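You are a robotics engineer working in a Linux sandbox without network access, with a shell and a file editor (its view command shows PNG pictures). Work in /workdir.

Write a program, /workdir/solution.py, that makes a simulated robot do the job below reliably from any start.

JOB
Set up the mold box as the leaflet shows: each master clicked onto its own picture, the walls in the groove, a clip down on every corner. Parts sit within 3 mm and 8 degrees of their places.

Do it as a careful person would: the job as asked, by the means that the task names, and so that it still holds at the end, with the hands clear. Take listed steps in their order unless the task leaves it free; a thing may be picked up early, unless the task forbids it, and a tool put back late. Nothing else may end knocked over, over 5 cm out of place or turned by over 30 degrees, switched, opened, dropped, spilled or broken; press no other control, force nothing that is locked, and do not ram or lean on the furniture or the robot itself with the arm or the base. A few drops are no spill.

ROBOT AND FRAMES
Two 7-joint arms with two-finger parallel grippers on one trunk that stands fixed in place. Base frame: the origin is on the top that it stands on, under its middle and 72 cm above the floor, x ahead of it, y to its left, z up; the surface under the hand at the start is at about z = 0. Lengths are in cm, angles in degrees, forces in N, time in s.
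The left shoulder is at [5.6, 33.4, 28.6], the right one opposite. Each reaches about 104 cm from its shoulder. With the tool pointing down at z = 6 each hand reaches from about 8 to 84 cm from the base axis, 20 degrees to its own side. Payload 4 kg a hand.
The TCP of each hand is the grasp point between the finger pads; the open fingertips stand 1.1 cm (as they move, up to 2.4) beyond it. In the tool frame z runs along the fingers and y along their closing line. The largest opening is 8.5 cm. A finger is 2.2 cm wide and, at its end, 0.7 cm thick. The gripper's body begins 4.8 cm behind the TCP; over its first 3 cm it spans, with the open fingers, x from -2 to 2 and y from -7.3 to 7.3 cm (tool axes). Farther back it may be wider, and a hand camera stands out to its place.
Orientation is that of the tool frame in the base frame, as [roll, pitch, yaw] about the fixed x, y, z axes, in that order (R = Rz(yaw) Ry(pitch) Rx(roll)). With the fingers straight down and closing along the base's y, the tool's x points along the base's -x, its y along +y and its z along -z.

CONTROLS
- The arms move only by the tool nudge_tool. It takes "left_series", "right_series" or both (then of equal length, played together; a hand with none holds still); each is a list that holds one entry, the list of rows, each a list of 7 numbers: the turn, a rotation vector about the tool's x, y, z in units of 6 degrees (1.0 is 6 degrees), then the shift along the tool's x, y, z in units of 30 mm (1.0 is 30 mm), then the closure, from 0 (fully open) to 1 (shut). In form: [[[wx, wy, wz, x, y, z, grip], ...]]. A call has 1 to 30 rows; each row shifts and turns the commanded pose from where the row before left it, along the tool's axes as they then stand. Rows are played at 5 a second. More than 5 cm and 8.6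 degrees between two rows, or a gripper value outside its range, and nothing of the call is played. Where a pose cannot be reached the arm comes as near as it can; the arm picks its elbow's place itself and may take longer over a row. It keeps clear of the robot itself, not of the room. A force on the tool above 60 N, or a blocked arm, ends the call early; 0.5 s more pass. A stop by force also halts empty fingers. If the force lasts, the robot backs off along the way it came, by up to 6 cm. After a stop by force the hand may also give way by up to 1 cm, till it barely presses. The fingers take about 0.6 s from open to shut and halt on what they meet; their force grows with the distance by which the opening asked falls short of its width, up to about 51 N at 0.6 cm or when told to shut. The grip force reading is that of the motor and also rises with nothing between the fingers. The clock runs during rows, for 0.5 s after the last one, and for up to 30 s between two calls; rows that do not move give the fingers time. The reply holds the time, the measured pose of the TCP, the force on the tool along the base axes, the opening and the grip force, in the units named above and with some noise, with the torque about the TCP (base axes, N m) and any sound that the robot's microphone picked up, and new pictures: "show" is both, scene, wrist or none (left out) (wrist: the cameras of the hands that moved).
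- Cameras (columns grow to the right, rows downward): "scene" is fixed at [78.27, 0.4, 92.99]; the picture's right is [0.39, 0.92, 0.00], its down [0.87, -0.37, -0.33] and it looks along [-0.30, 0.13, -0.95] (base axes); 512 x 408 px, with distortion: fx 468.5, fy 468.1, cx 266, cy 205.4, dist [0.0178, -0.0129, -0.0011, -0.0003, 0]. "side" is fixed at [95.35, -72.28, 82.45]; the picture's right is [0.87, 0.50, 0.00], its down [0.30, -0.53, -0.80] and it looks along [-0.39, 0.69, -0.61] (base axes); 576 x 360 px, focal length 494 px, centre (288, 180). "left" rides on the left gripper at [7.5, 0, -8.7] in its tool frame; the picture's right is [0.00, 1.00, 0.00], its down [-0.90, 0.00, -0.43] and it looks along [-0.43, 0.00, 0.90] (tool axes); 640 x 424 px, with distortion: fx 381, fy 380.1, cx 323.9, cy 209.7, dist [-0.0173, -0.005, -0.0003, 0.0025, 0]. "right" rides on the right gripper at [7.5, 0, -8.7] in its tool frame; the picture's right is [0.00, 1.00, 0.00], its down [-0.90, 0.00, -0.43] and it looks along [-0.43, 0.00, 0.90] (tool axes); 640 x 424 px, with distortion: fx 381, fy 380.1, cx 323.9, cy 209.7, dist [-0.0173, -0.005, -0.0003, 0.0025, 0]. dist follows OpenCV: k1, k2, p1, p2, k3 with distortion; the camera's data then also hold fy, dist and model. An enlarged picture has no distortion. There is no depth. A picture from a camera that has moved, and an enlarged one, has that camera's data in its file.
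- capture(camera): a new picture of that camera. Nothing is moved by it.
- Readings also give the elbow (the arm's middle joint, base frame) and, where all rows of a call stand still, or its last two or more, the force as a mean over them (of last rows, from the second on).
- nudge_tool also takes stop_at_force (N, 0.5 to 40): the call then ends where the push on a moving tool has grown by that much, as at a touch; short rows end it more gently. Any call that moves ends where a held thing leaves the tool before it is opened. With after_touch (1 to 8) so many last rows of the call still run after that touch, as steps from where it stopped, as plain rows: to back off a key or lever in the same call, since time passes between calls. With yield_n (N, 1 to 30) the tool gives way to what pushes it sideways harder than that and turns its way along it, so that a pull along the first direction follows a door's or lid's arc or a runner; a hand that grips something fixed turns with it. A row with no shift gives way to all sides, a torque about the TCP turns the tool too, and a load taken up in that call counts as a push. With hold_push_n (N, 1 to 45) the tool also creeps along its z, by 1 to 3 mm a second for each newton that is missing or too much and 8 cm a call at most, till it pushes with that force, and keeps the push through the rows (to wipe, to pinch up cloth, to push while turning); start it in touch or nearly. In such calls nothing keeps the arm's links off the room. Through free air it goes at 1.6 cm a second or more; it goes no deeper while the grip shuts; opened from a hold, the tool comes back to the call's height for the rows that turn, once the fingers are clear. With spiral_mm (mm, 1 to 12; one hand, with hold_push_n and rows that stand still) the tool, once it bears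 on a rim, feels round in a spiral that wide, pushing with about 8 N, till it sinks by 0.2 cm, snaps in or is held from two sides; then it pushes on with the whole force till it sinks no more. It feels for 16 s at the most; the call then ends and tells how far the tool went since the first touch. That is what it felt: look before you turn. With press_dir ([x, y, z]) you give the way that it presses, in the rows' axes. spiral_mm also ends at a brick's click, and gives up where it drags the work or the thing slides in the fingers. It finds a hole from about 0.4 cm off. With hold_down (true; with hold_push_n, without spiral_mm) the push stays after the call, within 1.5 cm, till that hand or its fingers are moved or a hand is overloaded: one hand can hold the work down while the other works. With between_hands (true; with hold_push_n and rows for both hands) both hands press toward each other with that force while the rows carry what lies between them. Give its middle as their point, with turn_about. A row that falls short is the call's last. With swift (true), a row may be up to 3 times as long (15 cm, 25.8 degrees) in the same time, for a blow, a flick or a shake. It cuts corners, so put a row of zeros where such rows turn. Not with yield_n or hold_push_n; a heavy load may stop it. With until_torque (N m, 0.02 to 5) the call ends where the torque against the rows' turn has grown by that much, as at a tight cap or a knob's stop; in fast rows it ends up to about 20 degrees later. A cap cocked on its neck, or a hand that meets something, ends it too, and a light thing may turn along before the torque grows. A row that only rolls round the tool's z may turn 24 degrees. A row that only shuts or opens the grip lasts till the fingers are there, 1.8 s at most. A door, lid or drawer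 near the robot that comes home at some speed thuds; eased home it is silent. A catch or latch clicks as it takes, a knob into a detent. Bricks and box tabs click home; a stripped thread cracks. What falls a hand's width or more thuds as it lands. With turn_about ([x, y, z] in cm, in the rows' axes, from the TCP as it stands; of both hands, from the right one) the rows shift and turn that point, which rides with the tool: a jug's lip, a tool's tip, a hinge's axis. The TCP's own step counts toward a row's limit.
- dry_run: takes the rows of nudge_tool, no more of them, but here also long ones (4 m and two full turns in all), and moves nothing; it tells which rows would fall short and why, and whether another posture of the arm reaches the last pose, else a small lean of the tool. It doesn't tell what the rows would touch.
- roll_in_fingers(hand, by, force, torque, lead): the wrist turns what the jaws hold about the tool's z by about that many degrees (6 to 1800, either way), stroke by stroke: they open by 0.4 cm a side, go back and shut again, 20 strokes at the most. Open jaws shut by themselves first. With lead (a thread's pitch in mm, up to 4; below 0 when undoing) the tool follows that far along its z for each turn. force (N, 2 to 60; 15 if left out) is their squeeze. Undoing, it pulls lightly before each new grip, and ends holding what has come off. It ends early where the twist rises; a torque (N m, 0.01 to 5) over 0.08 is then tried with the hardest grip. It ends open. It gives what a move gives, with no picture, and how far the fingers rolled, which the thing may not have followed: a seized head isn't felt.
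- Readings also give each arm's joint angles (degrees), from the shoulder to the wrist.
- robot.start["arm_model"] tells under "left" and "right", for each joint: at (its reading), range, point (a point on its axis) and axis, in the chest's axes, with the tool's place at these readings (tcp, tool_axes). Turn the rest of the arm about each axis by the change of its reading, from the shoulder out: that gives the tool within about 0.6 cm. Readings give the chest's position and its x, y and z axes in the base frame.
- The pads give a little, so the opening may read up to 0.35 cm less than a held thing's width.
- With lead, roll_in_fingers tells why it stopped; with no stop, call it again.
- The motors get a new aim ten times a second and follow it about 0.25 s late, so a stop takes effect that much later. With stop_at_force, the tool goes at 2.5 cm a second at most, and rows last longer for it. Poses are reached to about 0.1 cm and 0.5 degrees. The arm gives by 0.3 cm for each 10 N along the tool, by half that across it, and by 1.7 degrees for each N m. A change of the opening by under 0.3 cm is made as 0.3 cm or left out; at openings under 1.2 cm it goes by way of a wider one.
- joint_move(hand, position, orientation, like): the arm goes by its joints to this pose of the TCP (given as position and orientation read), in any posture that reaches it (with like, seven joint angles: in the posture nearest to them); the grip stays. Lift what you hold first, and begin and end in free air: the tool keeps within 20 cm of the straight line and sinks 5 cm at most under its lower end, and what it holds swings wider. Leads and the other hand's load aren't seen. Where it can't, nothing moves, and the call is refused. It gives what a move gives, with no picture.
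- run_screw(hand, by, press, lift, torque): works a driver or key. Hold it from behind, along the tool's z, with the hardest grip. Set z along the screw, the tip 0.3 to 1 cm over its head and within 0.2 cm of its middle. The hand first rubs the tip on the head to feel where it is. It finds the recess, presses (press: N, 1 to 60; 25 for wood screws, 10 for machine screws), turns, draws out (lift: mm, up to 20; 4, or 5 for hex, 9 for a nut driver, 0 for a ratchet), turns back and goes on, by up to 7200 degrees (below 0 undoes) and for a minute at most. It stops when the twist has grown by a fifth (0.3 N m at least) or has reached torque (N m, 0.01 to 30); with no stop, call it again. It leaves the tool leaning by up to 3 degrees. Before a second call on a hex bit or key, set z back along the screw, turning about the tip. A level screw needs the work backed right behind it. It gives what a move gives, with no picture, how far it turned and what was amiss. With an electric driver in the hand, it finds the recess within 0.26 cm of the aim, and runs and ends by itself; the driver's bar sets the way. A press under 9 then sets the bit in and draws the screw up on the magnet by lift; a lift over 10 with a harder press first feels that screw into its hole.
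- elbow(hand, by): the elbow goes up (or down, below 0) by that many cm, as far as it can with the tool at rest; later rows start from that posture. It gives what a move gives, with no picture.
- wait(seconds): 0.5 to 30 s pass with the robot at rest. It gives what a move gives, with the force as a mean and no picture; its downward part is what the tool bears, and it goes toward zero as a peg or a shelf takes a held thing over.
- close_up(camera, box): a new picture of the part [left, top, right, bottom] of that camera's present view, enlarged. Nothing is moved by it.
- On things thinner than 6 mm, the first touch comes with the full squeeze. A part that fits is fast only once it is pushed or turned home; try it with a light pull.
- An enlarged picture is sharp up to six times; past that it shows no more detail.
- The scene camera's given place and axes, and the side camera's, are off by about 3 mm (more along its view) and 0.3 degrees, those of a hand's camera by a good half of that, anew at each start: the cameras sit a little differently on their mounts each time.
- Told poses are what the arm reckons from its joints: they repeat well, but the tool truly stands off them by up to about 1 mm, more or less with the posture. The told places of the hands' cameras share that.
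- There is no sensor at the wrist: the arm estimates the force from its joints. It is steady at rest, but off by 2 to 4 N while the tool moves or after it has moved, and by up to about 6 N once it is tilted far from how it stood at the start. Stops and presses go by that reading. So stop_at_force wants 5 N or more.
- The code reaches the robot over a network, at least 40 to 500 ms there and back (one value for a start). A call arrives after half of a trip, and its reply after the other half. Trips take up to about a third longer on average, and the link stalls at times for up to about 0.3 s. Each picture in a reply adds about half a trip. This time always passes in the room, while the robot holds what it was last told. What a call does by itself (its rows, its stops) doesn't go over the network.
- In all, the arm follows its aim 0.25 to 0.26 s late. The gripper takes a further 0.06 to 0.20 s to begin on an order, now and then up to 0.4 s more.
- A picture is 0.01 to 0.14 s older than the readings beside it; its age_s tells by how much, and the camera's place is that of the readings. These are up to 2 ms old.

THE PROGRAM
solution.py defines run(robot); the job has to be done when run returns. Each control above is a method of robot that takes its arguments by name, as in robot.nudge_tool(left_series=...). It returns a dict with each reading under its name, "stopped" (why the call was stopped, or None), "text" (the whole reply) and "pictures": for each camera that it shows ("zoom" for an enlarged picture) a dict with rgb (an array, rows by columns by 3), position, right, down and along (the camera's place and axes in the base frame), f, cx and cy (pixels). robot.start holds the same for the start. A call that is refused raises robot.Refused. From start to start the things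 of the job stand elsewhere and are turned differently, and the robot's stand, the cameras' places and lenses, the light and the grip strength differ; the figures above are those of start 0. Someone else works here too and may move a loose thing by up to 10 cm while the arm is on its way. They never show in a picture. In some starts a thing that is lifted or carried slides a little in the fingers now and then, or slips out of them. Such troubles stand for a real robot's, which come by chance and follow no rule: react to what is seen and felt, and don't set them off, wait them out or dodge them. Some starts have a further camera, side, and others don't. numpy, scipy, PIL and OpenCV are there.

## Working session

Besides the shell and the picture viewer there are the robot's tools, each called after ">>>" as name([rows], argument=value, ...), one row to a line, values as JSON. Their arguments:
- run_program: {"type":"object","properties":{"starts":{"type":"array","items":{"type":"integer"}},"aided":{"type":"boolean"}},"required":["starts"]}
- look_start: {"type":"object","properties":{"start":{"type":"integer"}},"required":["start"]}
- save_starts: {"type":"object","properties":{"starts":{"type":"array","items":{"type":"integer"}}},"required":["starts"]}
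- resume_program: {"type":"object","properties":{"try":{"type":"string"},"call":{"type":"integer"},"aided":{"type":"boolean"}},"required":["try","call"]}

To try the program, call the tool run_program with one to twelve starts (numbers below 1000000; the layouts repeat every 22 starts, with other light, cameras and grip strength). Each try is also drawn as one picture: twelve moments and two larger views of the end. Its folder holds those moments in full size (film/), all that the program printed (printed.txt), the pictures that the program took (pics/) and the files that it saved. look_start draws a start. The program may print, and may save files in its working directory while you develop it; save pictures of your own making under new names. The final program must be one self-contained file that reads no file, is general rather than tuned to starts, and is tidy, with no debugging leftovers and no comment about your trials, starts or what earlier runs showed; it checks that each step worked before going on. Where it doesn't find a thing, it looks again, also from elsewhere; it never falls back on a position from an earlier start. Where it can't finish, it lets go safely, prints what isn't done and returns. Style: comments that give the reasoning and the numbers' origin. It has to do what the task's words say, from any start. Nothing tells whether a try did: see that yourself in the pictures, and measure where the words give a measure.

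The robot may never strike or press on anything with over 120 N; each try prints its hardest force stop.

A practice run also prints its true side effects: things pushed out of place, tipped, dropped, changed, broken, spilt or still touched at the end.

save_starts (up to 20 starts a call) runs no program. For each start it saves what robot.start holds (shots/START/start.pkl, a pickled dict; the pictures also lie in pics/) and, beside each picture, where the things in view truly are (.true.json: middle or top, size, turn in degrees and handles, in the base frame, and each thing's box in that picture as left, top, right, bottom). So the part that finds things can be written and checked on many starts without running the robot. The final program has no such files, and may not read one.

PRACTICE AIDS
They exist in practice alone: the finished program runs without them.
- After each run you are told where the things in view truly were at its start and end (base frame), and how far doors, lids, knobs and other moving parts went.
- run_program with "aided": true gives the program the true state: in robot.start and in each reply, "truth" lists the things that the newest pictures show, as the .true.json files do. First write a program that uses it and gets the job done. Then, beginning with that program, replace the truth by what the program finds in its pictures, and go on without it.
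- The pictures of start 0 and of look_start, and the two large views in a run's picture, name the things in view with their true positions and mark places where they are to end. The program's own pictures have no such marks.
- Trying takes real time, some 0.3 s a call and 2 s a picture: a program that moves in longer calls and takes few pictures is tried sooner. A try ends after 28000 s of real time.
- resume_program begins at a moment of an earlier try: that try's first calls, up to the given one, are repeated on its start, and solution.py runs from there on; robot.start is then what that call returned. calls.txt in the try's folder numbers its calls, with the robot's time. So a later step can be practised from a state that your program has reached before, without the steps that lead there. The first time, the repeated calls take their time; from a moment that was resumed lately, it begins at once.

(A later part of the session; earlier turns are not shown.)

>>> run_program(starts=[3002,3006,3008,3005], aided=true)

```text
start 3002: the program ran to its end; ended at 1020 s after 668 calls; force stops 0; side effects: none; picture: runs/033_start3002/film.png
truly, at the start (base frame, cm): long wall middle [50.5, -29.0, 3.4], turned 90.0 degrees; long wall middle [43.5, -29.0, 3.4], turned 90.0 degrees; short wall middle [44.0, 5.5, 3.4], turned -180.0 degrees; short wall middle [44.0, 12.5, 3.4], turned -180.0 degrees; corner clip middle [62.4, 19.1, 1.8], turned -141.0 degrees; corner clip middle [39.5, -5.3, 1.8], turned -163.0 degrees; corner clip middle [66.7, 6.2, 1.3], turned 82.0 degrees; corner clip middle [59.8, 11.3, 1.8], turned -49.0 degrees; heart master middle [66.1, -23.7, 1.1], turned 112.0 degrees; star master middle [63.8, -5.0, 1.6], turned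 -162.0 degrees; drop master middle [37.5, -24.3, 1.6], turned 32.0 degrees; mold base plate middle [50.0, -10.0, 2.0], turned 90.0 degrees; mold kit board middle [49.0, -10.0, 1.2], turned 90.0 degrees; mold box leaflet middle [17.8, 0.7, 13.3], turned 94.0 degrees
truly, at the end (base frame, cm): long wall middle [54.2, -9.9, 4.0], turned -89.0 degrees; long wall middle [45.7, -10.1, 4.0], turned -89.0 degrees; short wall middle [50.1, -16.0, 4.0], turned -178.0 degrees; short wall middle [49.8, -4.0, 4.0], turned -179.0 degrees; corner clip middle [45.8, -16.0, 6.2], turned 91.0 degrees; corner clip middle [45.6, -4.1, 6.2], turned -180.0 degrees; corner clip middle [54.0, -3.8, 6.2], turned -178.0 degrees; corner clip middle [54.4, -15.8, 6.2], turned -178.0 degrees; heart master middle [50.2, -13.7, 3.0], turned 91.0 degrees; star master middle [49.8, -10.0, 3.0], turned 91.0 degrees; drop master middle [49.8, -6.3, 3.0], turned 91.0 degrees
Setback: the long wall wasn't pressed home
Setback: the long wall has moved
Setback: the left arm doesn't reach its goal
Setback: the long wall wasn't pressed home

start 3006: the program ran to its end; ended at 1932 s after 1013 calls; force stops 0; side effects: none; picture: runs/033_start3006/film.png
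truly, at the start (base frame, cm): long wall middle [29.3, -13.8, 3.4], turned 45.0 degrees; long wall middle [24.4, -8.8, 3.4], turned 45.0 degrees; short wall middle [49.1, 15.2, 3.4], turned 135.0 degrees; short wall middle [54.1, 20.2, 3.4], turned 135.0 degrees; corner clip middle [48.0, 25.7, 1.8], turned 49.0 degrees; corner clip middle [68.9, 15.8, 1.8], turned -90.0 degrees; corner clip middle [40.5, -14.6, 1.8], turned 26.0 degrees; corner clip middle [54.9, -11.4, 1.3], turned -157.0 degrees; heart master middle [37.6, -20.8, 1.6], turned 151.0 degrees; star master middle [68.1, 5.0, 1.6], turned 53.0 degrees; drop master middle [45.1, 12.2, 1.6], turned -116.0 degrees; mold box leaflet middle [26.9, 29.0, 13.3], turned 50.0 degrees; mold base plate middle [42.4, 0.0, 2.0], turned 45.0 degrees; mold kit board middle [41.7, 0.7, 1.2], turned 45.0 degrees
truly, at the end (base frame, cm): long wall middle [44.3, 1.4, 4.0], turned 50.0 degrees; long wall middle [37.7, 6.8, 4.0], turned -130.0 degrees; short wall middle [37.1, -0.5, 4.0], turned 140.0 degrees; short wall middle [44.8, 8.8, 4.0], turned 140.0 degrees; corner clip middle [41.6, 11.5, 6.2], turned 51.0 degrees; corner clip middle [40.4, -3.3, 6.2], turned -130.0 degrees; corner clip middle [33.8, 2.2, 6.2], turned 51.0 degrees; corner clip middle [48.1, 6.0, 6.2], turned -40.0 degrees; heart master middle [38.7, 1.2, 3.0], turned 51.0 degrees; star master middle [40.9, 4.2, 3.0], turned 50.0 degrees; drop master middle [43.3, 7.0, 3.0], turned 50.0 degrees; mold box leaflet middle [26.9, 29.0, 13.3], turned 50.0 degrees
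Setback: the long wall wasn't pressed home
Setback: the long wall wasn't pressed home
Setback: the short wall wasn't pressed home
Setback: the short wall wasn't pressed home
Setback: the short wall had to be slid into the open
Setback: the short wall isn't where it was
Setback: the long wall had to be slid into the open
Setback: the long wall wasn't pressed home

start 3008: the program ran to its end; ended at 1650 s after 1040 calls; force stops 8, the hardest at 78 N; side effects: none; picture: runs/033_start3008/film.png
truly, at the start (base frame, cm): long wall middle [50.5, -9.0, 3.4], turned 90.0 degrees; long wall middle [43.5, -9.0, 3.4], turned 90.0 degrees; short wall middle [44.0, 25.5, 3.4], turned -180.0 degrees; short wall middle [44.0, 32.5, 3.4], turned -180.0 degrees; corner clip middle [45.1, 21.8, 1.8], turned 38.0 degrees; corner clip middle [61.7, 33.3, 1.8], turned 96.0 degrees; corner clip middle [67.0, 22.2, 0.8], turned -151.0 degrees; corner clip middle [48.7, 28.9, 1.8], turned -37.0 degrees; heart master middle [36.1, -10.3, 1.6], turned -146.0 degrees; star master middle [57.4, 22.2, 1.6], turned 89.0 degrees; drop master middle [63.3, -3.3, 1.6], turned -34.0 degrees; mold box leaflet middle [20.9, 1.3, 13.3], turned 91.0 degrees; mold base plate middle [50.0, 10.0, 2.0], turned 90.0 degrees; mold kit board middle [49.0, 10.0, 1.2], turned 90.0 degrees
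truly, at the end (base frame, cm): long wall middle [50.6, 1.6, 4.0], turned 90.0 degrees; long wall middle [59.1, 1.6, 4.0], turned 90.0 degrees; short wall middle [55.7, -4.4, 5.6], turned 102.0 degrees; short wall middle [54.9, -3.9, 4.8], turned 1.0 degrees; corner clip middle [45.1, 21.8, 1.8], turned 38.0 degrees; corner clip middle [61.7, 33.3, 1.8], turned 96.0 degrees; corner clip middle [67.0, 22.2, 0.8], turned -151.0 degrees; corner clip middle [48.7, 28.9, 1.8], turned -37.0 degrees; heart master middle [55.0, -2.1, 3.0], turned 90.0 degrees; star master middle [54.7, 1.6, 3.0], turned 90.0 degrees; drop master middle [54.8, 5.3, 3.0], turned 90.0 degrees
Setback: the long wall wasn't pressed home
Setback: the long wall wasn't pressed home
Setback: the short wall wasn't pressed home
Setback: no short wall can be taken
Setback: the short wall isn't where it was
Setback: the short wall doesn't go in
Setback: the short wall had to be slid into the open
Setback: the short wall doesn't go in
Setback: the right arm was stopped: stopped in row 3 (right hand): the force on the tool passed its limit at 67 N (the readings are from after the stop); the commanded pose is now the measured one
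Setback: the right arm was stopped: stopped in row 2 (right hand): the force on the tool passed its limit at 71 N (the readings are from after the stop); the commanded pose is now the measured one
Setback: the right arm was stopped: stopped in row 2 (right hand): the force on the tool passed its limit at 78 N (the readings are from after the stop); the commanded pose is now the measured one
Setback: the right arm was stopped: stopped in row 2 (right hand): the force on the tool passed its limit at 72 N (the readings are from after the stop); the commanded pose is now the measured one
Setback: the right arm was stopped: stopped in row 2 (right hand): the force on the tool passed its limit at 76 N (the readings are from after the stop); the commanded pose is now the measured one
Setback: the right arm was stopped: stopped in row 2 (right hand): the force on the tool passed its limit at 70 N (the readings are from after the stop); the commanded pose is now the measured one
Setback: the right arm was stopped: stopped in row 2 (right hand): the force on the tool passed its limit at 73 N (the readings are from after the stop); the commanded pose is now the measured one
Setback: the right arm was stopped: stopped in row 2 (right hand): the force on the tool passed its limit at 72 N (the readings are from after the stop); the commanded pose is now the measured one
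Not done: short wall, short wall, clip, clip, clip, clip

start 3005: the program ran to its end; ended at 960 s after 567 calls; force stops 0; side effects: none; picture: runs/033_start3005/film.png
truly, at the start (base frame, cm): long wall middle [50.5, -9.0, 3.4], turned 90.0 degrees; long wall middle [43.5, -9.0, 3.4], turned 90.0 degrees; short wall middle [44.0, 25.5, 3.4], turned -180.0 degrees; short wall middle [44.0, 32.5, 3.4], turned -180.0 degrees; corner clip middle [66.5, -1.3, 0.8], turned 178.0 degrees; corner clip middle [60.9, 37.5, 1.8], turned 15.0 degrees; corner clip middle [33.9, 26.8, 1.8], turned 52.0 degrees; corner clip middle [38.2, 42.0, 1.3], turned 76.0 degrees; heart master middle [36.4, 6.3, 1.6], turned 134.0 degrees; star master middle [39.3, 0.7, 1.6], turned 38.0 degrees; drop master middle [47.2, -11.0, 1.6], turned 9.0 degrees; mold base plate middle [50.0, 10.0, 2.0], turned 90.0 degrees; mold kit board middle [49.0, 10.0, 1.2], turned 90.0 degrees; mold box leaflet middle [18.7, 0.9, 13.3], turned 93.0 degrees
truly, at the end (base frame, cm): long wall middle [45.4, 10.2, 4.0], turned 89.0 degrees; long wall middle [53.9, 10.1, 4.0], turned 89.0 degrees; short wall middle [49.6, 4.1, 4.0], turned 179.0 degrees; short wall middle [49.8, 16.1, 4.0], turned 180.0 degrees; corner clip middle [53.9, 4.1, 6.2], turned -90.0 degrees; corner clip middle [45.5, 16.1, 6.2], turned 0.0 degrees; corner clip middle [45.3, 4.2, 6.2], turned -1.0 degrees; corner clip middle [54.0, 16.1, 6.2], turned 179.0 degrees; heart master middle [49.7, 6.4, 3.0], turned 90.0 degrees; star master middle [49.5, 10.1, 3.0], turned 90.0 degrees; drop master middle [49.6, 13.8, 3.0], turned 89.0 degrees
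Setback: the long wall wasn't pressed home
Setback: the long wall wasn't pressed home
```

```bash
cd /workdir && awk '/FAKE/{f=1} f' runs/033_start3008/log.txt | grep -v " teal \| dry \|sight scene clip\|load0" | cut -c1-215 | head -190
```

```text
#164 288s FAKE 0.5 
#166 291s plate left [(0.97), (0.97), (0.97)] 122 <0.09 -0.11 0.00|0.0 0.0 0.2> [o042]
#167 291s load 0.84 <0.00 0.01 -0.00|-0.0 -0.0 -0.1> 0.47 TRUE [53.8, 10.6, 11.1] y91.0 t0 <53.83 10.67 11.08|0.1 0.0 91.6> [o043]
#176 307s plate left [(0.97), (0.97), (0.97)] 103 <-0.02 0.02 0.00|0.0 0.0 0.0> [o044]
#177 307s sits left long wall 0.86 24 <0.00 0.01 0.00|0.0 0.0 -0.1> TRUE [53.9, 10.6, 4.4] y92.0 t4 [o045]
#181 313s touch [0.06 0.   0.41] [-1.1 -1.5  2.1] 
#183 316s press long_wall 2 [-0.    0.02  0.34] [-0.5 -1.9 13.5] False 
#184 318s SETBACK the long wall wasnt pressed home [(0.0, ), (0.0, )] 
#187 323s plate scene [(0.96), (0.96), (0.96)] 157 <-0.05 0.04 0.00|0.0 0.0 -0.3> [o046]
#188 323s sight scene short wall ((0.58), (0.96), <53.87 8.27 4.37|106.4 -103.5 -36.8>, <-1.96 0.10 0.37|0.3 169.4 59.4>) TRUE [53.9, 10.6, 4.4] y92.0 t4 [o047]
#189 323s sight scene long wall ((0.75), (0.85), <50.43 -8.95 3.40|0.0 0.0 89.9>, <0.01 0.01 0.00|-0.0 -0.0 -0.0>) TRUE [50.5, -9.0, 3.4] y90.0 t0 [o048]
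#190 323s sight scene short wall ((0.66), (0.61), <44.05 32.47 3.40|-0.0 -0.0 180.0>, <-0.00 0.00 0.00|-0.0 -0.0 -0.0>) TRUE [44.0, 32.5, 3.4] y-180.0 t0 [o049]
#191 323s sight scene short wall ((0.59), (0.58), <44.00 25.49 3.40|-0.0 -0.0 -0.2>, <-0.03 0.01 0.00|-0.0 -0.0 -0.1>) TRUE [44.0, 25.5, 3.4] y-180.0 t0 [o050]
#198 323s spot side [42.8 30.7  3.4] (short wall, (0.66), 19, <43.86 32.73 3.40|-0.0 -0.0 -0.1>, TRUE [44.0, 32.5, 3.4] y-180.0 t0) [o055]
#199 323s spot side [48.7 23.1  3.4] (short wall, (0.69), 22, <43.88 25.72 3.40|-0.0 -0.0 0.9>, TRUE [44.0, 25.5, 3.4] y-180.0 t0) [o056]
#202 337s spot left [54.3 10.8  3.4] (short wall, (0.38), 40, <54.36 13.34 4.80|-0.0 0.0 91.7>, TRUE [44.0, 25.5, 3.4] y-180.0 t0) [o057]
#203 337s spot left [50.7 -7.2  3.4] (long wall, (0.61), 48, <50.54 -7.94 3.40|0.0 0.0 90.1>, TRUE [50.5, -9.0, 3.4] y90.0 t0) [o058]
#207 351s spot right [55.   8.4  3.4] (short wall, (0.27), 12, <53.31 9.81 2.65|63.1 78.2 78.2>, TRUE [44.0, 25.5, 3.4] y-180.0 t0) [o059]
#208 351s spot right [43.3 33.   3.4] (long wall, (0.3), 62, <44.73 43.29 0.25|0.3 127.2 127.2>, TRUE [53.9, 10.6, 4.4] y92.0 t4) [o060]
#209 351s spot right [43.6 25.6  3.4] (short wall, (0.84), 34, <43.97 25.49 3.40|-0.0 0.0 -0.3>, TRUE [44.0, 25.5, 3.4] y-180.0 t0) [o061]
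#212 364s spot right [54.3  7.6  3.4] None [o062]
#216 376s spot left [54.8  6.6  3.4] None [o063]
#221 388s spot left [55.  12.1  3.4] (short wall, (0.47), 47, <53.74 13.09 4.80|-0.0 -0.0 91.9>, TRUE [44.0, 25.5, 3.4] y-180.0 t0) [o064]
#222 388s spot left [45.  25.3  3.4] (short wall, (0.64), 38, <43.98 25.62 3.40|0.0 0.0 0.1>, TRUE [44.0, 25.5, 3.4] y-180.0 t0) [o065]
#223 388s spot left [44.5 32.7  3.4] (short wall, (0.6), 37, <43.96 32.58 3.40|0.0 0.0 -179.9>, TRUE [44.0, 32.5, 3.4] y-180.0 t0) [o066]
#225 400s sight left long wall ((0.55), (0.79), <53.99 10.24 4.80|-0.0 -0.0 92.1>, <1.97 0.13 0.43|-38.6 0.7 0.6>) TRUE [44.0, 25.5, 3.4] y-180.0 t0 [o067]
#226 400s plan long wall left 0.03 grip <0.00 0.00 2.64|0.0 180.0 0.0> 0.5 twists 118 138 leans 0 0 
#229 405s sight left long wall ((0.62), (0.79), <53.72 10.62 4.80|-0.0 0.0 90.1>, <0.40 0.26 -0.00|-0.0 0.0 -2.0>) TRUE [53.9, 10.6, 4.4] y92.0 t4 [o068]
#229 405s outline 0.65 <53.72 10.63 4.80|-0.0 0.0 90.1> [o069]
#231 409s near 0.36 <53.76 10.73 4.80|0.0 -0.0 89.3> <0.10 -0.04 0.00|0.0 0.0 -0.8> [o070]
#238 418s gripped 0.47 0.5 47.1 [-1.8 -0.5  2.1] 
#241 423s load 0.76 <-0.00 0.00 0.00|0.0 -0.0 -0.0> 0.47 TRUE [43.5, -9.0, 6.0] y90.0 t4 <43.49 -8.92 6.34|0.1 -0.0 89.9> [o071]
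#244 428s rested long wall <-0.01 -0.03 -0.76|-0.1 0.2 0.1> TRUE [43.5, -9.0, 3.8] y90.0 t4 
#247 431s plan long wall left 0.03 grip <0.00 0.00 2.64|0.0 180.0 0.0> 0.5 twists 138 117 leans 0 0 
#250 434s sight left long wall ((0.7), (0.79), <43.49 -9.07 3.40|-0.0 0.0 90.0>, <-0.17 0.06 -0.00|-0.0 -0.0 -0.1>) TRUE [43.5, -9.2, 3.4] y90.0 t0 [o072]
#250 434s outline 0.81 <43.49 -9.06 3.40|0.0 -0.0 90.0> [o073]
#252 438s near 0.71 <43.55 -9.10 3.40|0.0 -0.0 90.1> <-0.04 -0.06 0.00|-0.0 0.0 0.1> [o074]
#259 448s gripped 0.47 0.5 47.1 [-0.5 -0.5  0.7] 
#262 453s plate left [(0.97), (0.97), (0.97)] 101 <0.14 0.18 0.00|0.0 0.0 -1.5> [o075]
#263 453s load 0.83 <0.00 0.01 0.00|-0.0 -0.0 -0.1> 0.47 TRUE [53.8, 10.1, 6.9] y91.0 t0 <53.84 10.12 6.91|0.2 -0.4 91.6> [o076]
#271 464s lowered long wall -0.02 [-3.  -0.5  4.4] [ 0.07 -0.12  0.04] <0.03 -0.10 0.00|-0.2 0.1 0.4>  
#274 467s plate left [(0.98), (0.98), (0.98)] 91 <0.01 -0.09 0.00|0.0 0.0 -0.4> [o077]
#275 467s sits left long wall 0.84 23 <0.00 -0.02 0.00|0.0 0.0 -0.0> TRUE [53.8, 10.1, 4.0] y89.0 t0 [o078]
#279 473s touch [ 0.05 -0.02 -0.06] [-1.  -0.8  4.3] 
#281 476s press long_wall 2 [-0.01  0.01 -0.08] [-0.7 -0.8 12.9] False 
#282 478s SEATED long wall TRUE [53.7, 10.1, 4.0] y89.0 t1 
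#283 478s plan long wall left 0.26 grip <0.00 0.00 2.64|0.0 180.0 0.0> 0.5 twists 133 120 leans 0 0 
#286 482s sight left long wall ((0.72), (0.8), <50.46 -8.88 3.40|-0.0 -0.0 89.9>, <-0.94 0.08 0.00|0.0 0.0 -0.2>) TRUE [50.5, -9.0, 3.4] y90.0 t0 [o079]
#287 482s plan long wall left 0.31 grip <0.00 0.00 2.64|0.0 180.0 0.0> 0.5 twists 133 120 leans 0 0 
#290 486s sight left long wall ((0.73), (0.79), <50.46 -8.93 3.40|-0.0 -0.0 89.8>, <-0.06 0.00 -0.00|0.0 0.0 -0.1>) TRUE [50.5, -9.0, 3.4] y90.0 t0 [o080]
#290 486s outline 0.8 <50.45 -8.90 3.40|-0.0 -0.0 90.0> [o081]
#292 490s near 0.76 <50.52 -8.90 3.40|0.0 0.0 90.2> <-0.01 -0.06 0.00|-0.0 -0.0 0.2> [o082]
#294 494s gripped 0.47 0.5 47.1 [-0.9  0.3  0.4] 
#295 496s FAKE -0.45 
#297 498s plate left [(0.96), (0.96), (0.96)] 76 <0.00 0.03 0.00|0.0 0.0 -0.1> [o083]
#298 498s load 0.84 <0.00 0.01 -0.00|-0.0 -0.0 -0.1> 0.47 TRUE [45.2, 9.7, 11.0] y90.0 t0 <45.26 9.77 10.96|-0.0 -0.1 89.7> [o084]
#307 514s plate left [(0.97), (0.97), (0.97)] 60 <-0.00 -0.01 0.00|0.0 0.0 0.0> [o085]
#308 514s sits left long wall 0.88 24 <0.00 -0.00 0.00|0.0 0.0 -0.2> TRUE [45.2, 9.8, 4.4] y89.0 t4 [o086]
#312 520s touch [ 0.08 -0.    0.39] [-0.9  0.8  2.8] 
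#314 522s press long_wall 2 [-0.06  0.03  0.33] [-1.9  0.  13.6] False 
#315 524s SETBACK the long wall wasnt pressed home [(0.0, ), (0.0, )] 
#318 530s plate scene [(0.9), (0.9), (0.9)] 125 <-0.08 0.06 0.00|0.0 0.0 -0.3> [o087]
#320 534s plate left [(0.96), (0.96), (0.96)] 119 <0.08 -0.06 0.00|0.0 0.0 0.3> [o088]
#321 534s sits left long wall 0.88 28 <-0.00 0.01 0.00|0.0 0.0 -0.0> TRUE [53.8, 10.1, 4.0] y89.0 t0 [o089]
#327 538s sight scene long wall ((0.65), (0.93), <45.38 9.80 4.80|0.0 0.0 87.5>, <-0.44 -0.12 0.80|-0.0 -0.0 -1.9>) TRUE [45.2, 9.8, 4.4] y89.0 t4 [o094]
#328 538s sight scene short wall ((0.67), (0.61), <44.04 32.47 3.40|0.0 -0.0 180.0>, <-0.08 0.11 -0.00|0.0 -0.0 -0.1>) TRUE [44.0, 32.5, 3.4] y-180.0 t0 [o095]
#330 538s spot scene [44.6  9.7  3.4] (long wall, (0.29), 31, <45.10 9.81 4.80|0.0 0.0 84.5>, TRUE [45.2, 9.8, 4.4] y89.0 t4) [o096]
#331 538s spot scene [40.7 25.8  3.4] (short wall, (0.63), 38, <44.03 25.48 3.40|-0.0 -0.0 -0.1>, TRUE [44.0, 25.5, 3.4] y-180.0 t0) [o097]
#332 538s plan long wall right 0.4 grip <0.00 0.00 2.64|180.0 0.0 0.0> 0.5 twists 140 123 leans 0 0 
#335 553s sight right long wall ((0.57), (0.74), <45.00 9.82 4.80|0.0 -0.0 90.5>, <-0.00 0.38 0.00|0.0 0.0 3.0>) TRUE [45.2, 9.8, 4.4] y89.0 t4 [o098]
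#335 553s outline 0.61 <45.02 9.71 4.80|0.0 -0.0 90.9> [o099]
#337 556s near 0.55 <45.10 9.67 4.80|0.0 -0.0 90.9> <-0.04 -0.07 0.00|0.0 0.0 0.0> [o100]
#340 561s gripped 0.47 0.5 46.3 [ 2.2  0.5 -1.2] 
#343 566s load 0.77 <0.00 -0.03 -0.00|0.0 -0.0 0.0> 0.47 TRUE [43.5, -9.0, 6.2] y90.0 t4 <43.43 -9.13 6.53|-0.1 0.3 90.0> [o101]
#345 569s rested long wall <0.05 -0.07 -0.78|-0.1 0.1 -0.3> TRUE [43.5, -8.9, 3.8] y90.0 t4 
#348 572s plan long wall right 0.11 grip <0.00 0.00 2.64|180.0 0.0 0.0> 0.5 twists 123 139 leans 0 0 
#351 576s sight right long wall ((0.74), (0.8), <43.43 -9.00 3.40|-0.0 0.0 90.0>, <0.10 0.12 0.00|-0.0 -0.0 -0.1>) TRUE [43.5, -9.0, 3.4] y90.0 t0 [o102]
#351 576s outline 0.8 <43.42 -9.01 3.40|0.0 -0.0 89.9> [o103]
#353 580s near 0.87 <43.47 -9.01 3.40|0.0 -0.0 89.8> <-0.00 -0.05 0.00|0.0 0.0 -0.1> [o104]
#357 586s gripped 0.47 0.5 47.1 [ 0.2  0.2 -0.5] 
#360 590s plate right [(0.97), (0.97), (0.97)] 70 <0.01 0.21 0.00|0.0 0.0 1.4> [o105]
#361 590s load 0.84 <0.00 -0.02 -0.00|0.0 -0.0 0.1> 0.47 TRUE [45.2, 10.3, 6.7] y90.0 t0 <45.21 10.26 6.71|0.2 0.4 89.3> [o106]
#369 602s lowered long wall -0.0 [ 1.7 -0.1  3.1] [-0.01  0.11  0.12] <0.01 0.03 -0.00|-0.2 0.0 0.0>  
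#372 605s plate right [(0.98), (0.98), (0.98)] 58 <-0.01 -0.00 0.00|0.0 0.0 -0.1> [o107]
#373 605s sits right long wall 0.83 23 <0.00 -0.02 0.00|0.0 0.0 -0.0> TRUE [45.1, 10.2, 4.0] y91.0 t0 [o108]
#377 611s touch [-0.05 -0.04 -0.01] [1.6 0.6 0.7] 
#380 615s press long_wall 3 [-0.1  -0.04 -0.06] [ 1.6  0.9 13.5] False 
#381 617s SEATED long wall TRUE [45.1, 10.2, 4.0] y91.0 t0 
#383 622s plan short wall left 0.39 grip <0.00 0.00 2.64|180.0 0.0 0.0> 0.5 twists 191 214 leans 0 0 
#386 628s sight left short wall ((0.71), (0.79), <44.03 25.57 3.40|-0.0 -0.0 -0.0>, <-0.01 0.08 0.00|0.0 0.0 0.1>) TRUE [44.0, 25.5, 3.4] y-180.0 t0 [o109]
#386 628s outline 0.94 <44.03 25.56 3.40|-0.0 -0.0 -0.1> [o110]
#388 631s near 0.96 <44.03 25.53 3.40|0.0 0.0 0.1> <0.01 -0.03 0.00|0.0 0.0 0.2> [o111]
#395 640s gripped 0.47 0.5 46.9 [-1.6 -0.9  1.6] 
#396 642s FAKE 0.45 
#398 645s plate left [(0.87), (0.87), (0.87)] 71 <0.06 -0.13 0.00|0.0 0.0 0.3> [o112]
#399 645s load 0.91 <0.00 0.01 -0.00|0.0 0.0 -0.0> 0.47 TRUE [49.9, 4.2, 11.0] y-179.0 t0 <49.95 4.22 10.96|0.1 -0.1 1.2> [o113]
#406 655s plate left [(0.85), (0.85), (0.85)] 72 <0.06 0.02 0.00|0.0 0.0 -0.0> [o114]
#407 655s sits left short wall 0.61 16 <0.00 -0.04 0.00|0.0 0.0 -0.4> TRUE [49.7, 4.2, 5.9] y-179.0 t41 [o115]
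#411 661s touch [-0.02 -0.04  1.32] [-1.4  0.2  0.7] 
#415 666s press short_wall 4 [-0.62  0.31 -0.55] [-1.7 -1.1  1.4] False 
#416 668s SETBACK the short wall wasnt pressed home [(0.0, ), (0.0, )] 
#419 674s plate scene [(0.27), (0.89), (0.89)] 128 <-0.51 -1.07 0.00|0.0 0.0 5.9> [o116]
#421 678s plate left [(0.94), (0.94), (0.94)] 89 <0.09 -0.03 0.00|0.0 0.0 0.3> [o117]
#422 678s sits left long wall 0.81 29 <-0.00 0.01 0.00|0.0 0.0 0.1> TRUE [54.9, 10.4, 4.0] y97.0 t4 [o118]
#423 678s sits left long wall 0.66 28 <0.00 -0.31 0.00|0.0 0.0 0.2> TRUE [46.5, 9.3, 4.0] y97.0 t4 [o119]
#429 682s sight scene short wall ((0.65), (0.61), <44.05 32.47 3.40|-0.0 -0.0 180.0>, <-0.00 0.00 -0.00|-0.0 0.0 -0.0>) TRUE [44.0, 32.5, 3.4] y-180.0 t0 [o124]
#430 682s sight scene None None TRUE [51.9, 3.8, 5.6] y97.0 t90 [o125]
#433 682s spot side [43.6 33.1  3.4] (short wall, (0.71), 23, <44.05 32.62 3.40|0.0 0.0 177.7>, TRUE [44.0, 32.5, 3.4] y-180.0 t0) [o126]
#434 682s spot side [50.8  6.   3.4] (short wall, (0.34), 51, <50.51 2.49 4.80|0.0 -0.0 23.8>, TRUE [51.9, 3.8, 5.6] y97.0 t90) [o127]
#437 692s spot left [52.2  2.6  3.4] (short wall, (0.7), 34, <50.52 3.44 6.26|-1.4 -62.9 -160.9>, TRUE [51.9, 3.8, 5.6] y97.0 t90) [o128]
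#437 692s SETBACK no short wall can be taken [(0.0, ), (0.0, )] 
#440 700s plate scene [(0.97), (0.97), (0.97)] 87 <-0.09 0.04 0.00|0.0 0.0 -0.3> [o129]
#442 703s plate left [(0.93), (0.93), (0.93)] 90 <0.09 -0.07 0.00|0.0 0.0 0.3> [o130]
#443 703s sits left long wall 0.83 29 <-0.00 0.02 0.00|0.0 0.0 -0.0> TRUE [54.9, 10.4, 4.0] y97.0 t4 [o131]
#444 703s sits left long wall 0.67 28 <0.00 -0.31 0.00|0.0 0.0 0.0> TRUE [46.5, 9.3, 4.0] y97.0 t4 [o132]
#450 707s sight scene short wall ((0.67), (0.61), <44.04 32.47 3.40|0.0 -0.0 180.0>, <0.00 -0.00 0.00|0.0 -0.0 0.0>) TRUE [44.0, 32.5, 3.4] y-180.0 t0 [o137]
#453 707s spot side [43.6 33.1  3.4] (short wall, (0.72), 23, <43.96 32.63 3.40|0.0 -0.0 -178.5>, TRUE [44.0, 32.5, 3.4] y-180.0 t0) [o138]
#454 707s spot side [50.8  6.   3.4] (short wall, (0.52), 47, <51.46 3.73 4.80|0.0 -0.0 7.0>, TRUE [51.9, 3.8, 5.6] y97.0 t90) [o139]
#455 707s plan short wall left 0.68 grip <0.00 0.00 2.64|0.0 180.0 0.0> 0.5 twists 40 138 leans 0 0 
#458 717s sight left short wall ((0.27), (0.44), <53.26 6.23 4.80|-118.4 135.6 0.0>, <2.09 2.26 -0.00|-109.9 142.5 -0.0>) TRUE [51.9, 3.8, 5.6] y97.0 t90 [o140]
#458 717s SETBACK the short wall isnt where it was [(2.4, ), (0.0, )] 
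#461 723s plate scene [(0.97), (0.97), (0.97)] 87 <-0.09 0.07 0.00|0.0 0.0 -0.3> [o141]
#463 726s plate left [(0.94), (0.94), (0.94)] 90 <0.09 -0.06 0.00|0.0 0.0 0.3> [o142]
#464 726s sits left long wall 0.84 27 <0.00 -0.00 0.00|0.0 0.0 0.1> TRUE [54.9, 10.4, 4.0] y97.0 t4 [o143]
#465 726s sits left long wall 0.64 28 <0.00 -0.30 0.00|0.0 0.0 -0.4> TRUE [46.5, 9.3, 4.0] y97.0 t4 [o144]
#471 730s sight scene short wall ((0.66), (0.61), <44.05 32.47 3.40|-0.0 0.0 180.0>, <-0.01 0.00 0.00|0.0 0.0 0.0>) TRUE [44.0, 32.5, 3.4] y-180.0 t0 [o149]
#474 730s spot side [43.6 33.4  3.4] (short wall, (0.65), 19, <43.86 32.74 3.40|-0.0 -0.0 -0.2>, TRUE [44.0, 32.5, 3.4] y-180.0 t0) [o150]
#475 730s spot side [50.8  6.   3.4] (short wall, (0.34), 51, <50.50 2.48 4.80|0.0 -0.0 23.8>, TRUE [51.9, 3.8, 5.6] y97.0 t90) [o151]
#478 739s spot left [52.4  2.6  3.4] (short wall, (0.36), 42, <52.64 3.53 4.80|0.0 -0.0 7.2>, TRUE [51.9, 3.8, 5.6] y97.0 t90) [o152]
#482 749s spot right [54.3  2.9  3.4] None [o153]
#485 754s spot right [51.9  5.5  3.4] (short wall, (0.34), 51, <51.43 7.61 2.65|65.4 75.1 75.1>, TRUE [51.9, 3.8, 5.6] y97.0 t90) [o154]
#490 766s spot left [51.7  4.2  3.4] None [o155]
#495 775s plan short wall left 0.14 grip <0.00 0.00 2.64|0.0 180.0 0.0> 0.5 twists 181 220 leans 0 0 
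#498 783s sight left short wall ((0.73), (0.7), <44.04 32.61 3.40|0.0 0.0 0.1>, <0.01 -0.14 0.00|0.0 -0.0 -179.9>) TRUE [44.0, 32.5, 3.4] y-180.0 t0 [o156]
#498 783s outline 0.96 <44.05 32.61 3.40|-0.0 0.0 -179.9> [o157]
#500 786s near 0.97 <44.03 32.56 3.40|-0.0 0.0 -179.9> <0.01 0.06 0.00|0.0 0.0 -0.0> [o158]
#504 792s gripped 0.47 0.5 46.4 [-0.7 -1.   2. ] 
#507 797s plate left [(0.9), (0.9), (0.9)] 71 <-0.06 -0.04 0.00|0.0 0.0 -0.0> [o159]
#508 797s load 0.87 <0.00 0.01 -0.00|0.0 -0.0 -0.0> 0.47 TRUE [51.4, 3.9, 10.8] y-173.0 t0 <51.38 3.95 10.75|-0.1 0.0 -172.6> [o160]
#516 808s lowered short wall 5.3 [-0.9  0.7  1.4] [0.32 0.33 0.04] <0.08 -0.00 0.00|-0.2 -0.2 0.1>  
#519 813s sounded 4.59  
#521 815s plate left [(0.29), (0.92), (0.92)] 82 <-0.81 -0.00 0.00|0.0 0.0 -0.2> [o161]
#522 815s load 0.63 <0.00 -0.00 -0.00|0.0 0.0 -0.4> 0.47 TRUE [51.3, 3.9, 15.4] y-173.0 t0 <51.30 3.88 10.82|-0.4 -0.0 -172.6> [o162]
#528 828s lowered short wall 0.72 [-1.3 -1.7  2.2] [ 0.27 -0.13 -0.05] <0.08 0.06 0.00|0.2 0.2 -0.1>  
#529 845s spiral 0.72 [ 0.1 -1.   8.7] <0.11 0.32 0.00|0.3 0.5 0.5> the left tool went since the first touch: [0.07, -0.24, 0.02] 
#533 856s sounded -0.41  
#535 858s plate left [(0.48), (0.9), (0.9)] 114 <0.18 -0.73 0.00|0.0 0.0 1.0> [o163]
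#536 858s load 0.58 <-0.00 -0.00 -0.00|0.0 0.0 -0.1> 0.47 TRUE [51.4, 3.1, 15.0] y-173.0 t0 <51.38 3.08 10.84|0.1 -0.2 -172.8> [o164]
#543 869s lowered short wall 3.74 [-0.9 -0.9  2. ] [ 0.24  0.14 -0.01] <-0.21 -0.01 -0.00|0.2 0.2 0.1>  
#547 879s sounded -0.21  
#549 882s plate left [(0.94), (0.94), (0.94)] 75 <-0.01 -0.03 0.00|0.0 0.0 0.1> [o165]
#550 882s load 0.62 <-0.00 0.03 0.00|-0.0 -0.0 0.5> 0.47 TRUE [52.2, 3.4, 14.6] y-173.0 t0 <52.21 3.33 10.64|-0.5 0.5 -172.6> [o166]
#558 893s lowered short wall 3.97 [-1.5 -0.6  2.3] [ 0.24  0.03 -0.08] <0.31 0.05 0.00|-0.1 0.1 0.3>  
#559 895s SETBACK the short wall doesnt go in [(0.47, ), (0.0, )] 
#562 900s load 0.63 <0.00 0.01 0.00|-0.0 -0.0 0.6> 0.47 TRUE [43.4, -9.1, 10.3] y90.0 t0 <43.40 -8.97 6.34|0.0 -0.1 89.3> [o167]
#564 905s rested short wall <0.03 -0.06 0.60|-0.4 -0.2 -0.0> TRUE [43.6, -9.1, 6.8] y91.0 t0 
#568 912s plate scene [(0.93), (0.93), (0.93)] 87 <-0.03 0.07 0.00|0.0 0.0 -0.3> [o168]
#570 916s plate left [(0.95), (0.95), (0.95)] 90 <0.08 -0.06 0.00|0.0 0.0 0.2> [o169]
#571 916s sits left long wall 0.9 28 <-0.00 0.03 0.00|0.0 0.0 -0.0> TRUE [55.6, 9.9, 4.0] y98.0 t0 [o170]
#572 916s sits left long wall 0.95 28 <0.00 0.01 0.00|0.0 0.0 0.0> TRUE [47.2, 8.7, 4.0] y98.0 t0 [o171]
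#578 920s sight scene short wall ((0.74), (0.91), <43.43 -8.20 3.40|0.0 0.0 89.9>, <0.82 0.05 -0.00|-0.0 0.0 0.1>) TRUE [43.5, -8.2, 3.4] y90.0 t0 [o176]
#581 920s spot side [51.3  5.5  3.4] None [o177]
#584 927s spot left [52.6  2.2  3.4] (short wall, (0.49), 50, <52.87 2.47 3.93|127.3 2.5 31.7>, TRUE [52.1, 3.3, 5.6] y98.0 t90) [o178]
#588 937s spot right [54.8  2.7  3.4] (short wall, (0.51), 31, <53.26 7.06 6.04|-1.0 -60.9 -88.4>, TRUE [52.1, 3.3, 5.6] y98.0 t90) [o179]
#593 958s dragged short wall [-0. -9.  0.] <8.54 -3.06 6.23|0.1 -0.1 0.0>  TRUE [52.2, -3.5, 5.6] y82.0 t90 
#594 960s SETBACK the short wall had to be slid into the open [(0.0, ), (0.0, )] 
#597 965s plate scene [(0.17), (0.35), (0.35)] 98 <1.07 1.78 0.00|0.0 0.0 -8.2> [o180]
#599 965s plate scene [(0.96), (0.96), (0.96)] 98 <-0.09 -0.17 0.00|0.0 0.0 4.0> [o181]
#601 971s plate left [(0.95), (0.95), (0.95)] 90 <0.09 -0.08 0.00|0.0 0.0 0.3> [o182]
#602 971s sits left long wall 0.91 26 <-0.00 0.02 0.00|0.0 0.0 -0.0> TRUE [57.3, 2.1, 4.0] y82.0 t0 [o183]
#603 971s sits left long wall 0.94 27 <-0.00 0.01 0.00|0.0 0.0 0.1> TRUE [48.9, 3.2, 4.0] y82.0 t0 [o184]
#609 976s sight scene short wall ((0.75), (0.92), <43.43 -8.20 3.40|0.0 0.0 89.9>, <-0.00 -0.00 -0.00|0.0 -0.0 0.0>) TRUE [43.5, -8.2, 3.4] y90.0 t0 [o189]
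#610 976s sight scene short wall ((0.35), (0.6), <52.58 -4.19 4.80|-0.0 -0.0 171.2>, <1.28 -1.55 -1.74|-60.2 -3.7 -84.7>) TRUE [52.2, -3.6, 5.6] y82.0 t90 [o190]
#612 976s spot scene [50.8 -4.1  3.4] (short wall, (0.38), 44, <54.21 -4.42 4.80|0.0 -0.0 172.0>, TRUE [52.2, -3.6, 5.6] y82.0 t90) [o191]
#614 976s spot side [52.1 -2.8  3.4] None [o192]
#617 986s spot left [52.6 -5.5  3.4] (short wall, (0.42), 49, <53.66 -5.83 2.65|8.2 123.3 123.3>, TRUE [52.2, -3.6, 5.6] y82.0 t90) [o193]
#621 996s spot right [54.8 -5.2  3.4] (short wall, (0.26), 40, <53.44 -4.14 4.80|19.9 178.9 0.0>, TRUE [52.2, -3.6, 5.6] y82.0 t90) [o194]
#624 1002s spot right [52.4 -2.7  3.4] (short wall, (0.44), 39, <52.34 -3.51 3.55|69.4 -4.6 -10.2>, TRUE [52.2, -3.6, 5.6] y82.0 t90) [o195]
#629 1012s spot left [52.9 -3.2  3.4] None [o196]
#636 1026s plan short wall right 0.3 grip <0.00 0.00 2.64|180.0 0.0 0.0> 0.5 twists 124 221 leans 0 0 
#639 1031s sight right short wall ((0.7), (0.7), <43.41 -8.26 3.40|0.0 -0.0 89.8>, <-0.05 0.02 0.00|-0.0 0.0 -0.1>) TRUE [43.5, -8.2, 3.4] y90.0 t0 [o197]
#639 1031s outline 0.82 <43.41 -8.25 3.40|0.0 -0.0 89.8> [o198]
#641 1034s near 0.77 <43.43 -8.24 3.40|0.0 -0.0 89.0> <0.01 -0.02 0.00|-0.0 0.0 -0.8> [o199]
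#645 1040s gripped 0.47 0.5 46.9 [ 1.8 -0.4 -1.1] 
#648 1047s plate right [(0.19), (0.94), (0.94)] 101 <-0.41 -0.55 0.00|0.0 0.0 3.5> [o200]
#649 1047s load 0.79 <-0.00 -0.02 -0.00|0.0 -0.0 0.1> 0.47 TRUE [52.3, -3.3, 10.8] y-8.0 t0 <52.37 -3.37 10.80|0.1 0.2 -8.2> [o201]
#657 1057s lowered short wall 5.36 [ 1.4  0.7 -0.2] [-0.16  0.2   0.17] <0.04 -0.09 -0.00|0.1 0.2 -0.3>  
#660 1062s sounded 4.58  
#662 1065s plate right [(0.3), (0.9), (0.9)] 86 <-0.81 0.02 0.00|0.0 0.0 0.2> [o202]
#663 1065s load 0.72 <-0.00 0.05 -0.00|0.0 -0.0 -0.3> 0.47 TRUE [53.1, -3.9, 15.4] y-4.0 t0 <53.10 -3.94 10.83|0.3 0.2 -4.2> [o203]
```

View /workdir/runs/033_start3008/film.png

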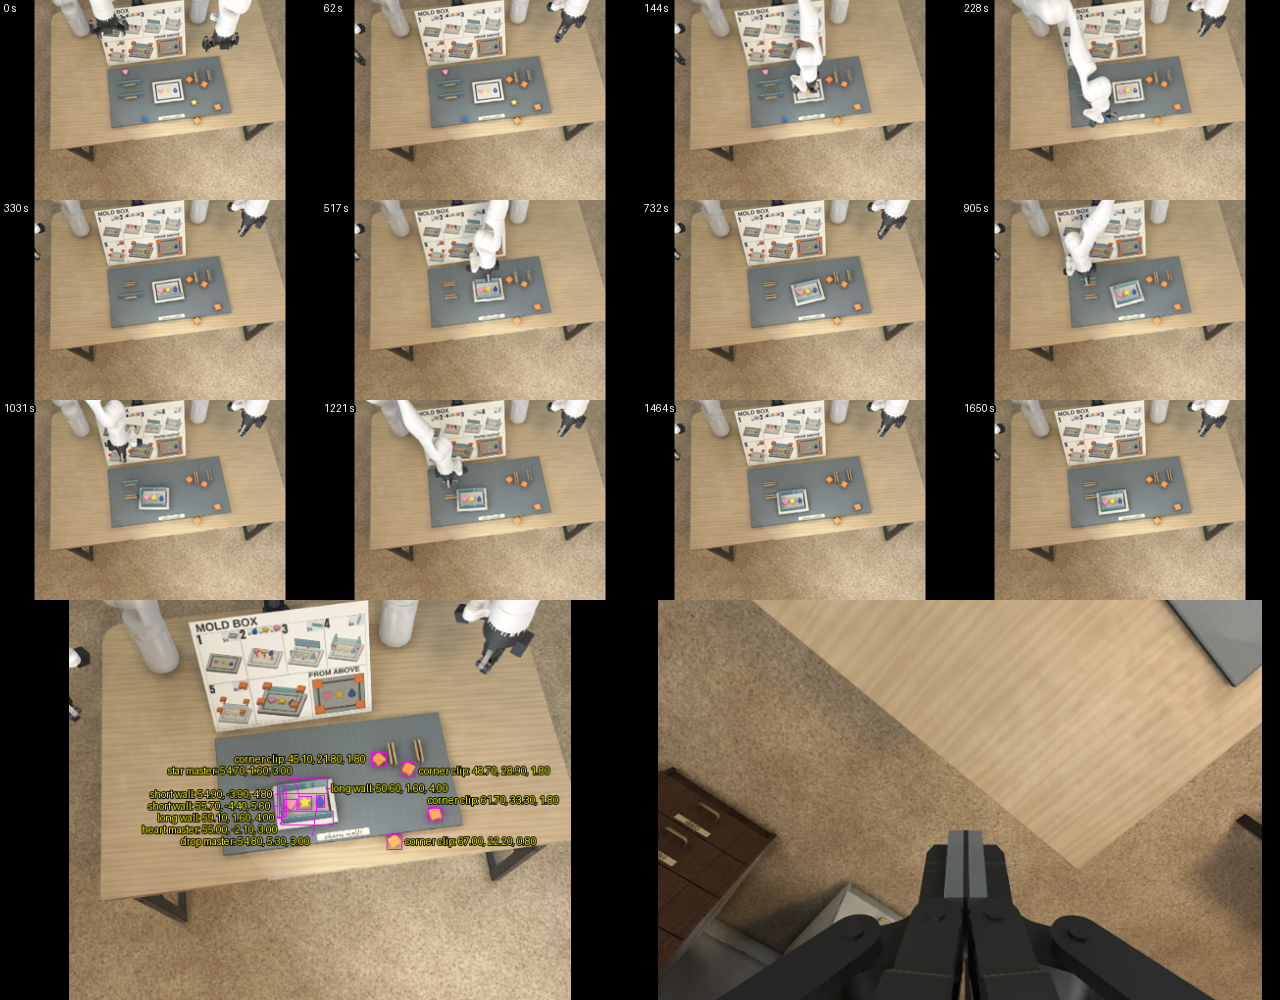

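```bash
cd /workdir && awk '/^#663 /{f=1} f' runs/033_start3008/log.txt | grep -v " teal \| dry \|sight scene clip\|load0\| plate \| sits " | cut -c1-215 | head -60
```

```text
#663 1065s load 0.72 <-0.00 0.05 -0.00|0.0 -0.0 -0.3> 0.47 TRUE [53.1, -3.9, 15.4] y-4.0 t0 <53.10 -3.94 10.83|0.3 0.2 -4.2> [o203]
#671 1077s lowered short wall 3.4 [ 1.1  1.4 -1.4] [-0.34  0.25  0.04] <0.05 -0.10 -0.00|0.0 -0.1 -0.2>  
#675 1088s sounded -0.02  
#678 1090s load 0.68 <0.00 0.00 -0.00|0.0 0.0 0.1> 0.47 TRUE [53.1, -4.7, 14.9] y-4.0 t1 <53.07 -4.80 10.34|-0.4 0.1 -4.1> [o205]
#686 1102s lowered short wall 3.39 [-0.8  1.3  1.5] [-0.34 -0.24  0.08] <0.28 -0.07 -0.00|-0.0 -0.1 0.1>  
#690 1113s sounded -0.29  
#693 1115s load 0.69 <-0.00 0.00 -0.00|-0.0 0.0 0.0> 0.47 TRUE [53.1, -4.6, 15.1] y-4.0 t0 <53.08 -4.68 10.80|0.1 0.3 -3.9> [o207]
#701 1127s lowered short wall 3.68 [ 0.  -0.9 -0.6] [0.05 0.09 0.15] <-0.22 0.06 0.00|0.2 -0.0 0.2>  
#702 1129s SETBACK the short wall doesnt go in [(0.0, ), (0.47, )] 
#705 1135s load 0.65 <0.00 0.01 -0.00|0.0 -0.0 -0.2> 0.47 TRUE [43.5, -8.2, 10.6] y89.0 t0 <43.47 -8.16 6.36|-0.3 -0.0 89.0> [o208]
#710 1143s rested short wall <0.00 0.04 0.54|-0.2 -0.2 0.0> TRUE [43.5, -8.3, 7.1] y89.0 t0 
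#724 1158s sight scene short wall ((0.75), (0.91), <43.43 -8.47 3.40|0.0 0.0 89.6>, <-0.22 -0.01 -0.00|0.0 -0.0 0.6>) TRUE [43.5, -8.5, 3.4] y90.0 t0 [o217]
#726 1158s spot scene [51.5 -4.9  3.4] (short wall, (0.38), 39, <53.40 -4.63 4.80|0.0 0.0 1.6>, TRUE [52.4, -4.5, 5.6] y79.0 t90) [o218]
#728 1158s spot side [52.5 -3.8  3.4] None [o219]
#731 1167s spot left [52.9 -6.4  3.4] (short wall, (0.45), 48, <53.26 -6.65 2.65|4.0 125.4 125.4>, TRUE [52.4, -4.5, 5.6] y79.0 t90) [o220]
#735 1177s spot right [55.2 -6.4  3.4] (short wall, (0.29), 42, <56.53 -6.48 3.40|0.0 0.0 -3.9>, TRUE [52.4, -4.5, 5.6] y79.0 t90) [o221]
#738 1182s spot right [52.6 -3.6  3.4] None [o222]
#742 1192s spot left [53.8 -4.1  3.4] None [o223]
#748 1204s plan short wall right 0.3 grip <0.00 0.00 2.64|180.0 0.0 0.0> 0.5 twists 124 215 leans 0 0 
#751 1209s sight right short wall ((0.73), (0.7), <43.44 -8.53 3.40|-0.0 -0.0 89.5>, <-0.07 -0.00 0.00|-0.0 -0.0 -0.1>) TRUE [43.5, -8.5, 3.4] y90.0 t0 [o224]
#751 1209s outline 0.88 <43.44 -8.53 3.40|-0.0 -0.0 89.5> [o225]
#753 1212s near 0.93 <43.48 -8.53 3.40|-0.0 -0.0 89.5> <-0.00 -0.04 0.00|-0.0 -0.0 0.0> [o226]
#761 1223s gripped 0.47 0.5 47.3 [ 0.2  1.5 -1.2] 
#762 1225s FAKE 0.6 
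#765 1229s load 0.76 <0.00 -0.02 -0.00|0.0 0.0 0.2> 0.47 TRUE [53.7, -4.5, 11.0] y-3.0 t0 <53.76 -4.57 10.97|0.0 0.0 -3.5> [o228]
#775 1241s   > nudge_tool {} [stopped in row 3 (right hand): the force on the tool passed its limit at 67 N (the reading] 
#775 1241s SETBACK the right arm was stopped: stopped in row 3 (right hand): the force on the tool passed its limit at 67 N (the readings are from after the stop); the commanded pose is now the measured one [(0.0, )
#795 1263s spot side [53.3  0.4  3.4] None [o242]
#798 1270s spot left [55.7 -7.9  3.4] (short wall, (0.37), 36, <54.22 -6.80 3.40|0.0 0.0 -0.0>, TRUE [54.5, -4.5, 5.6] y95.0 t90) [o243]
#802 1280s spot right [59.3 -7.1  3.4] (short wall, (0.3), 34, <59.09 -6.29 3.40|-0.0 0.0 -0.4>, TRUE [54.5, -4.5, 5.6] y95.0 t90) [o244]
#805 1285s spot right [54.8 -2.7  3.4] None [o245]
#819 1314s   > nudge_tool {} [stopped in row 2 (right hand): the force on the tool passed its limit at 71 N (the reading] 
#819 1314s SETBACK the right arm was stopped: stopped in row 2 (right hand): the force on the tool passed its limit at 71 N (the readings are from after the stop); the commanded pose is now the measured one [(0.0, s
#836 1330s spot side [53.5  0.4  3.4] (short wall, (0.58), 36, <50.38 2.06 4.80|-0.0 -0.0 89.7>, TRUE [54.5, -3.9, 4.8] y0.0 t0) [o256]
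#842 1341s   > nudge_tool {} [stopped in row 2 (right hand): the force on the tool passed its limit at 78 N (the reading] 
#842 1341s SETBACK the right arm was stopped: stopped in row 2 (right hand): the force on the tool passed its limit at 78 N (the readings are from after the stop); the commanded pose is now the measured one [(0.0, s
#859 1359s sight scene None None TRUE [54.6, -3.9, 4.8] y0.0 t0 [o269]
#862 1359s spot side [53.5  0.4  3.4] None [o270]
#865 1367s spot left [56.4 -7.9  3.4] (short wall, (0.42), 38, <54.77 -6.84 3.40|-0.0 -0.0 -0.5>, TRUE [55.1, -4.5, 5.6] y99.0 t90) [o271]
#870 1378s spot right [59.8 -7.1  3.4] (short wall, (0.3), 35, <59.66 -6.27 3.40|-0.0 -0.0 -0.3>, TRUE [55.1, -4.5, 5.6] y99.0 t90) [o272]
#873 1383s spot right [56.  -2.4  3.4] None [o273]
#887 1411s   > nudge_tool {} [stopped in row 2 (right hand): the force on the tool passed its limit at 72 N (the reading] 
#887 1411s SETBACK the right arm was stopped: stopped in row 2 (right hand): the force on the tool passed its limit at 72 N (the readings are from after the stop); the commanded pose is now the measured one [(0.0, s
#907 1432s spot side [53.5  0.4  3.4] (short wall, (0.61), 36, <50.55 2.37 4.80|-0.0 -0.0 89.8>, TRUE [54.6, -3.9, 4.8] y0.0 t0) [o286]
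#913 1443s   > nudge_tool {} [stopped in row 2 (right hand): the force on the tool passed its limit at 76 N (the reading] 
#913 1443s SETBACK the right arm was stopped: stopped in row 2 (right hand): the force on the tool passed its limit at 76 N (the readings are from after the stop); the commanded pose is now the measured one [(0.0, s
#930 1461s sight scene None None TRUE [54.7, -3.9, 4.8] y0.0 t0 [o299]
#933 1461s spot side [53.8  0.4  3.4] None [o300]
#936 1469s spot left [56.7 -7.9  3.4] (short wall, (0.34), 39, <57.40 -6.76 3.40|0.0 -0.0 -179.5>, TRUE [55.4, -4.4, 5.6] y99.0 t90) [o301]
#940 1479s spot right [60.  -7.1  3.4] (short wall, (0.28), 33, <58.97 -6.24 3.40|-0.0 0.0 178.5>, TRUE [55.4, -4.4, 5.6] y99.0 t90) [o302]
#956 1511s   > nudge_tool {} [stopped in row 2 (right hand): the force on the tool passed its limit at 70 N (the reading] 
#956 1511s SETBACK the right arm was stopped: stopped in row 2 (right hand): the force on the tool passed its limit at 70 N (the readings are from after the stop); the commanded pose is now the measured one [(0.0, s
#973 1528s spot side [53.8  0.4  3.4] None [o313]
#976 1535s spot left [56.9 -7.9  3.4] (short wall, (0.33), 40, <57.62 -6.71 3.40|-0.0 -0.0 -179.5>, TRUE [55.5, -4.4, 5.6] y101.0 t90) [o314]
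#980 1545s spot right [60.2 -7.1  3.4] (short wall, (0.31), 34, <60.20 -6.21 3.40|-0.0 0.0 0.0>, TRUE [55.5, -4.4, 5.6] y101.0 t90) [o315]
#996 1576s   > nudge_tool {} [stopped in row 2 (right hand): the force on the tool passed its limit at 73 N (the reading] 
#996 1576s SETBACK the right arm was stopped: stopped in row 2 (right hand): the force on the tool passed its limit at 73 N (the readings are from after the stop); the commanded pose is now the measured one [(0.0, s
#1013 1592s spot side [54.   0.4  3.4] None [o326]
#1016 1599s spot left [56.9 -7.9  3.4] (short wall, (0.34), 40, <57.71 -6.72 3.40|0.0 0.0 -179.5>, TRUE [55.6, -4.4, 5.6] y96.0 t90) [o327]
#1020 1609s spot right [60.5 -7.1  3.4] (short wall, (0.26), 33, <59.24 -6.25 3.40|0.0 -0.0 178.4>, TRUE [55.6, -4.4, 5.6] y96.0 t90) [o328]
```

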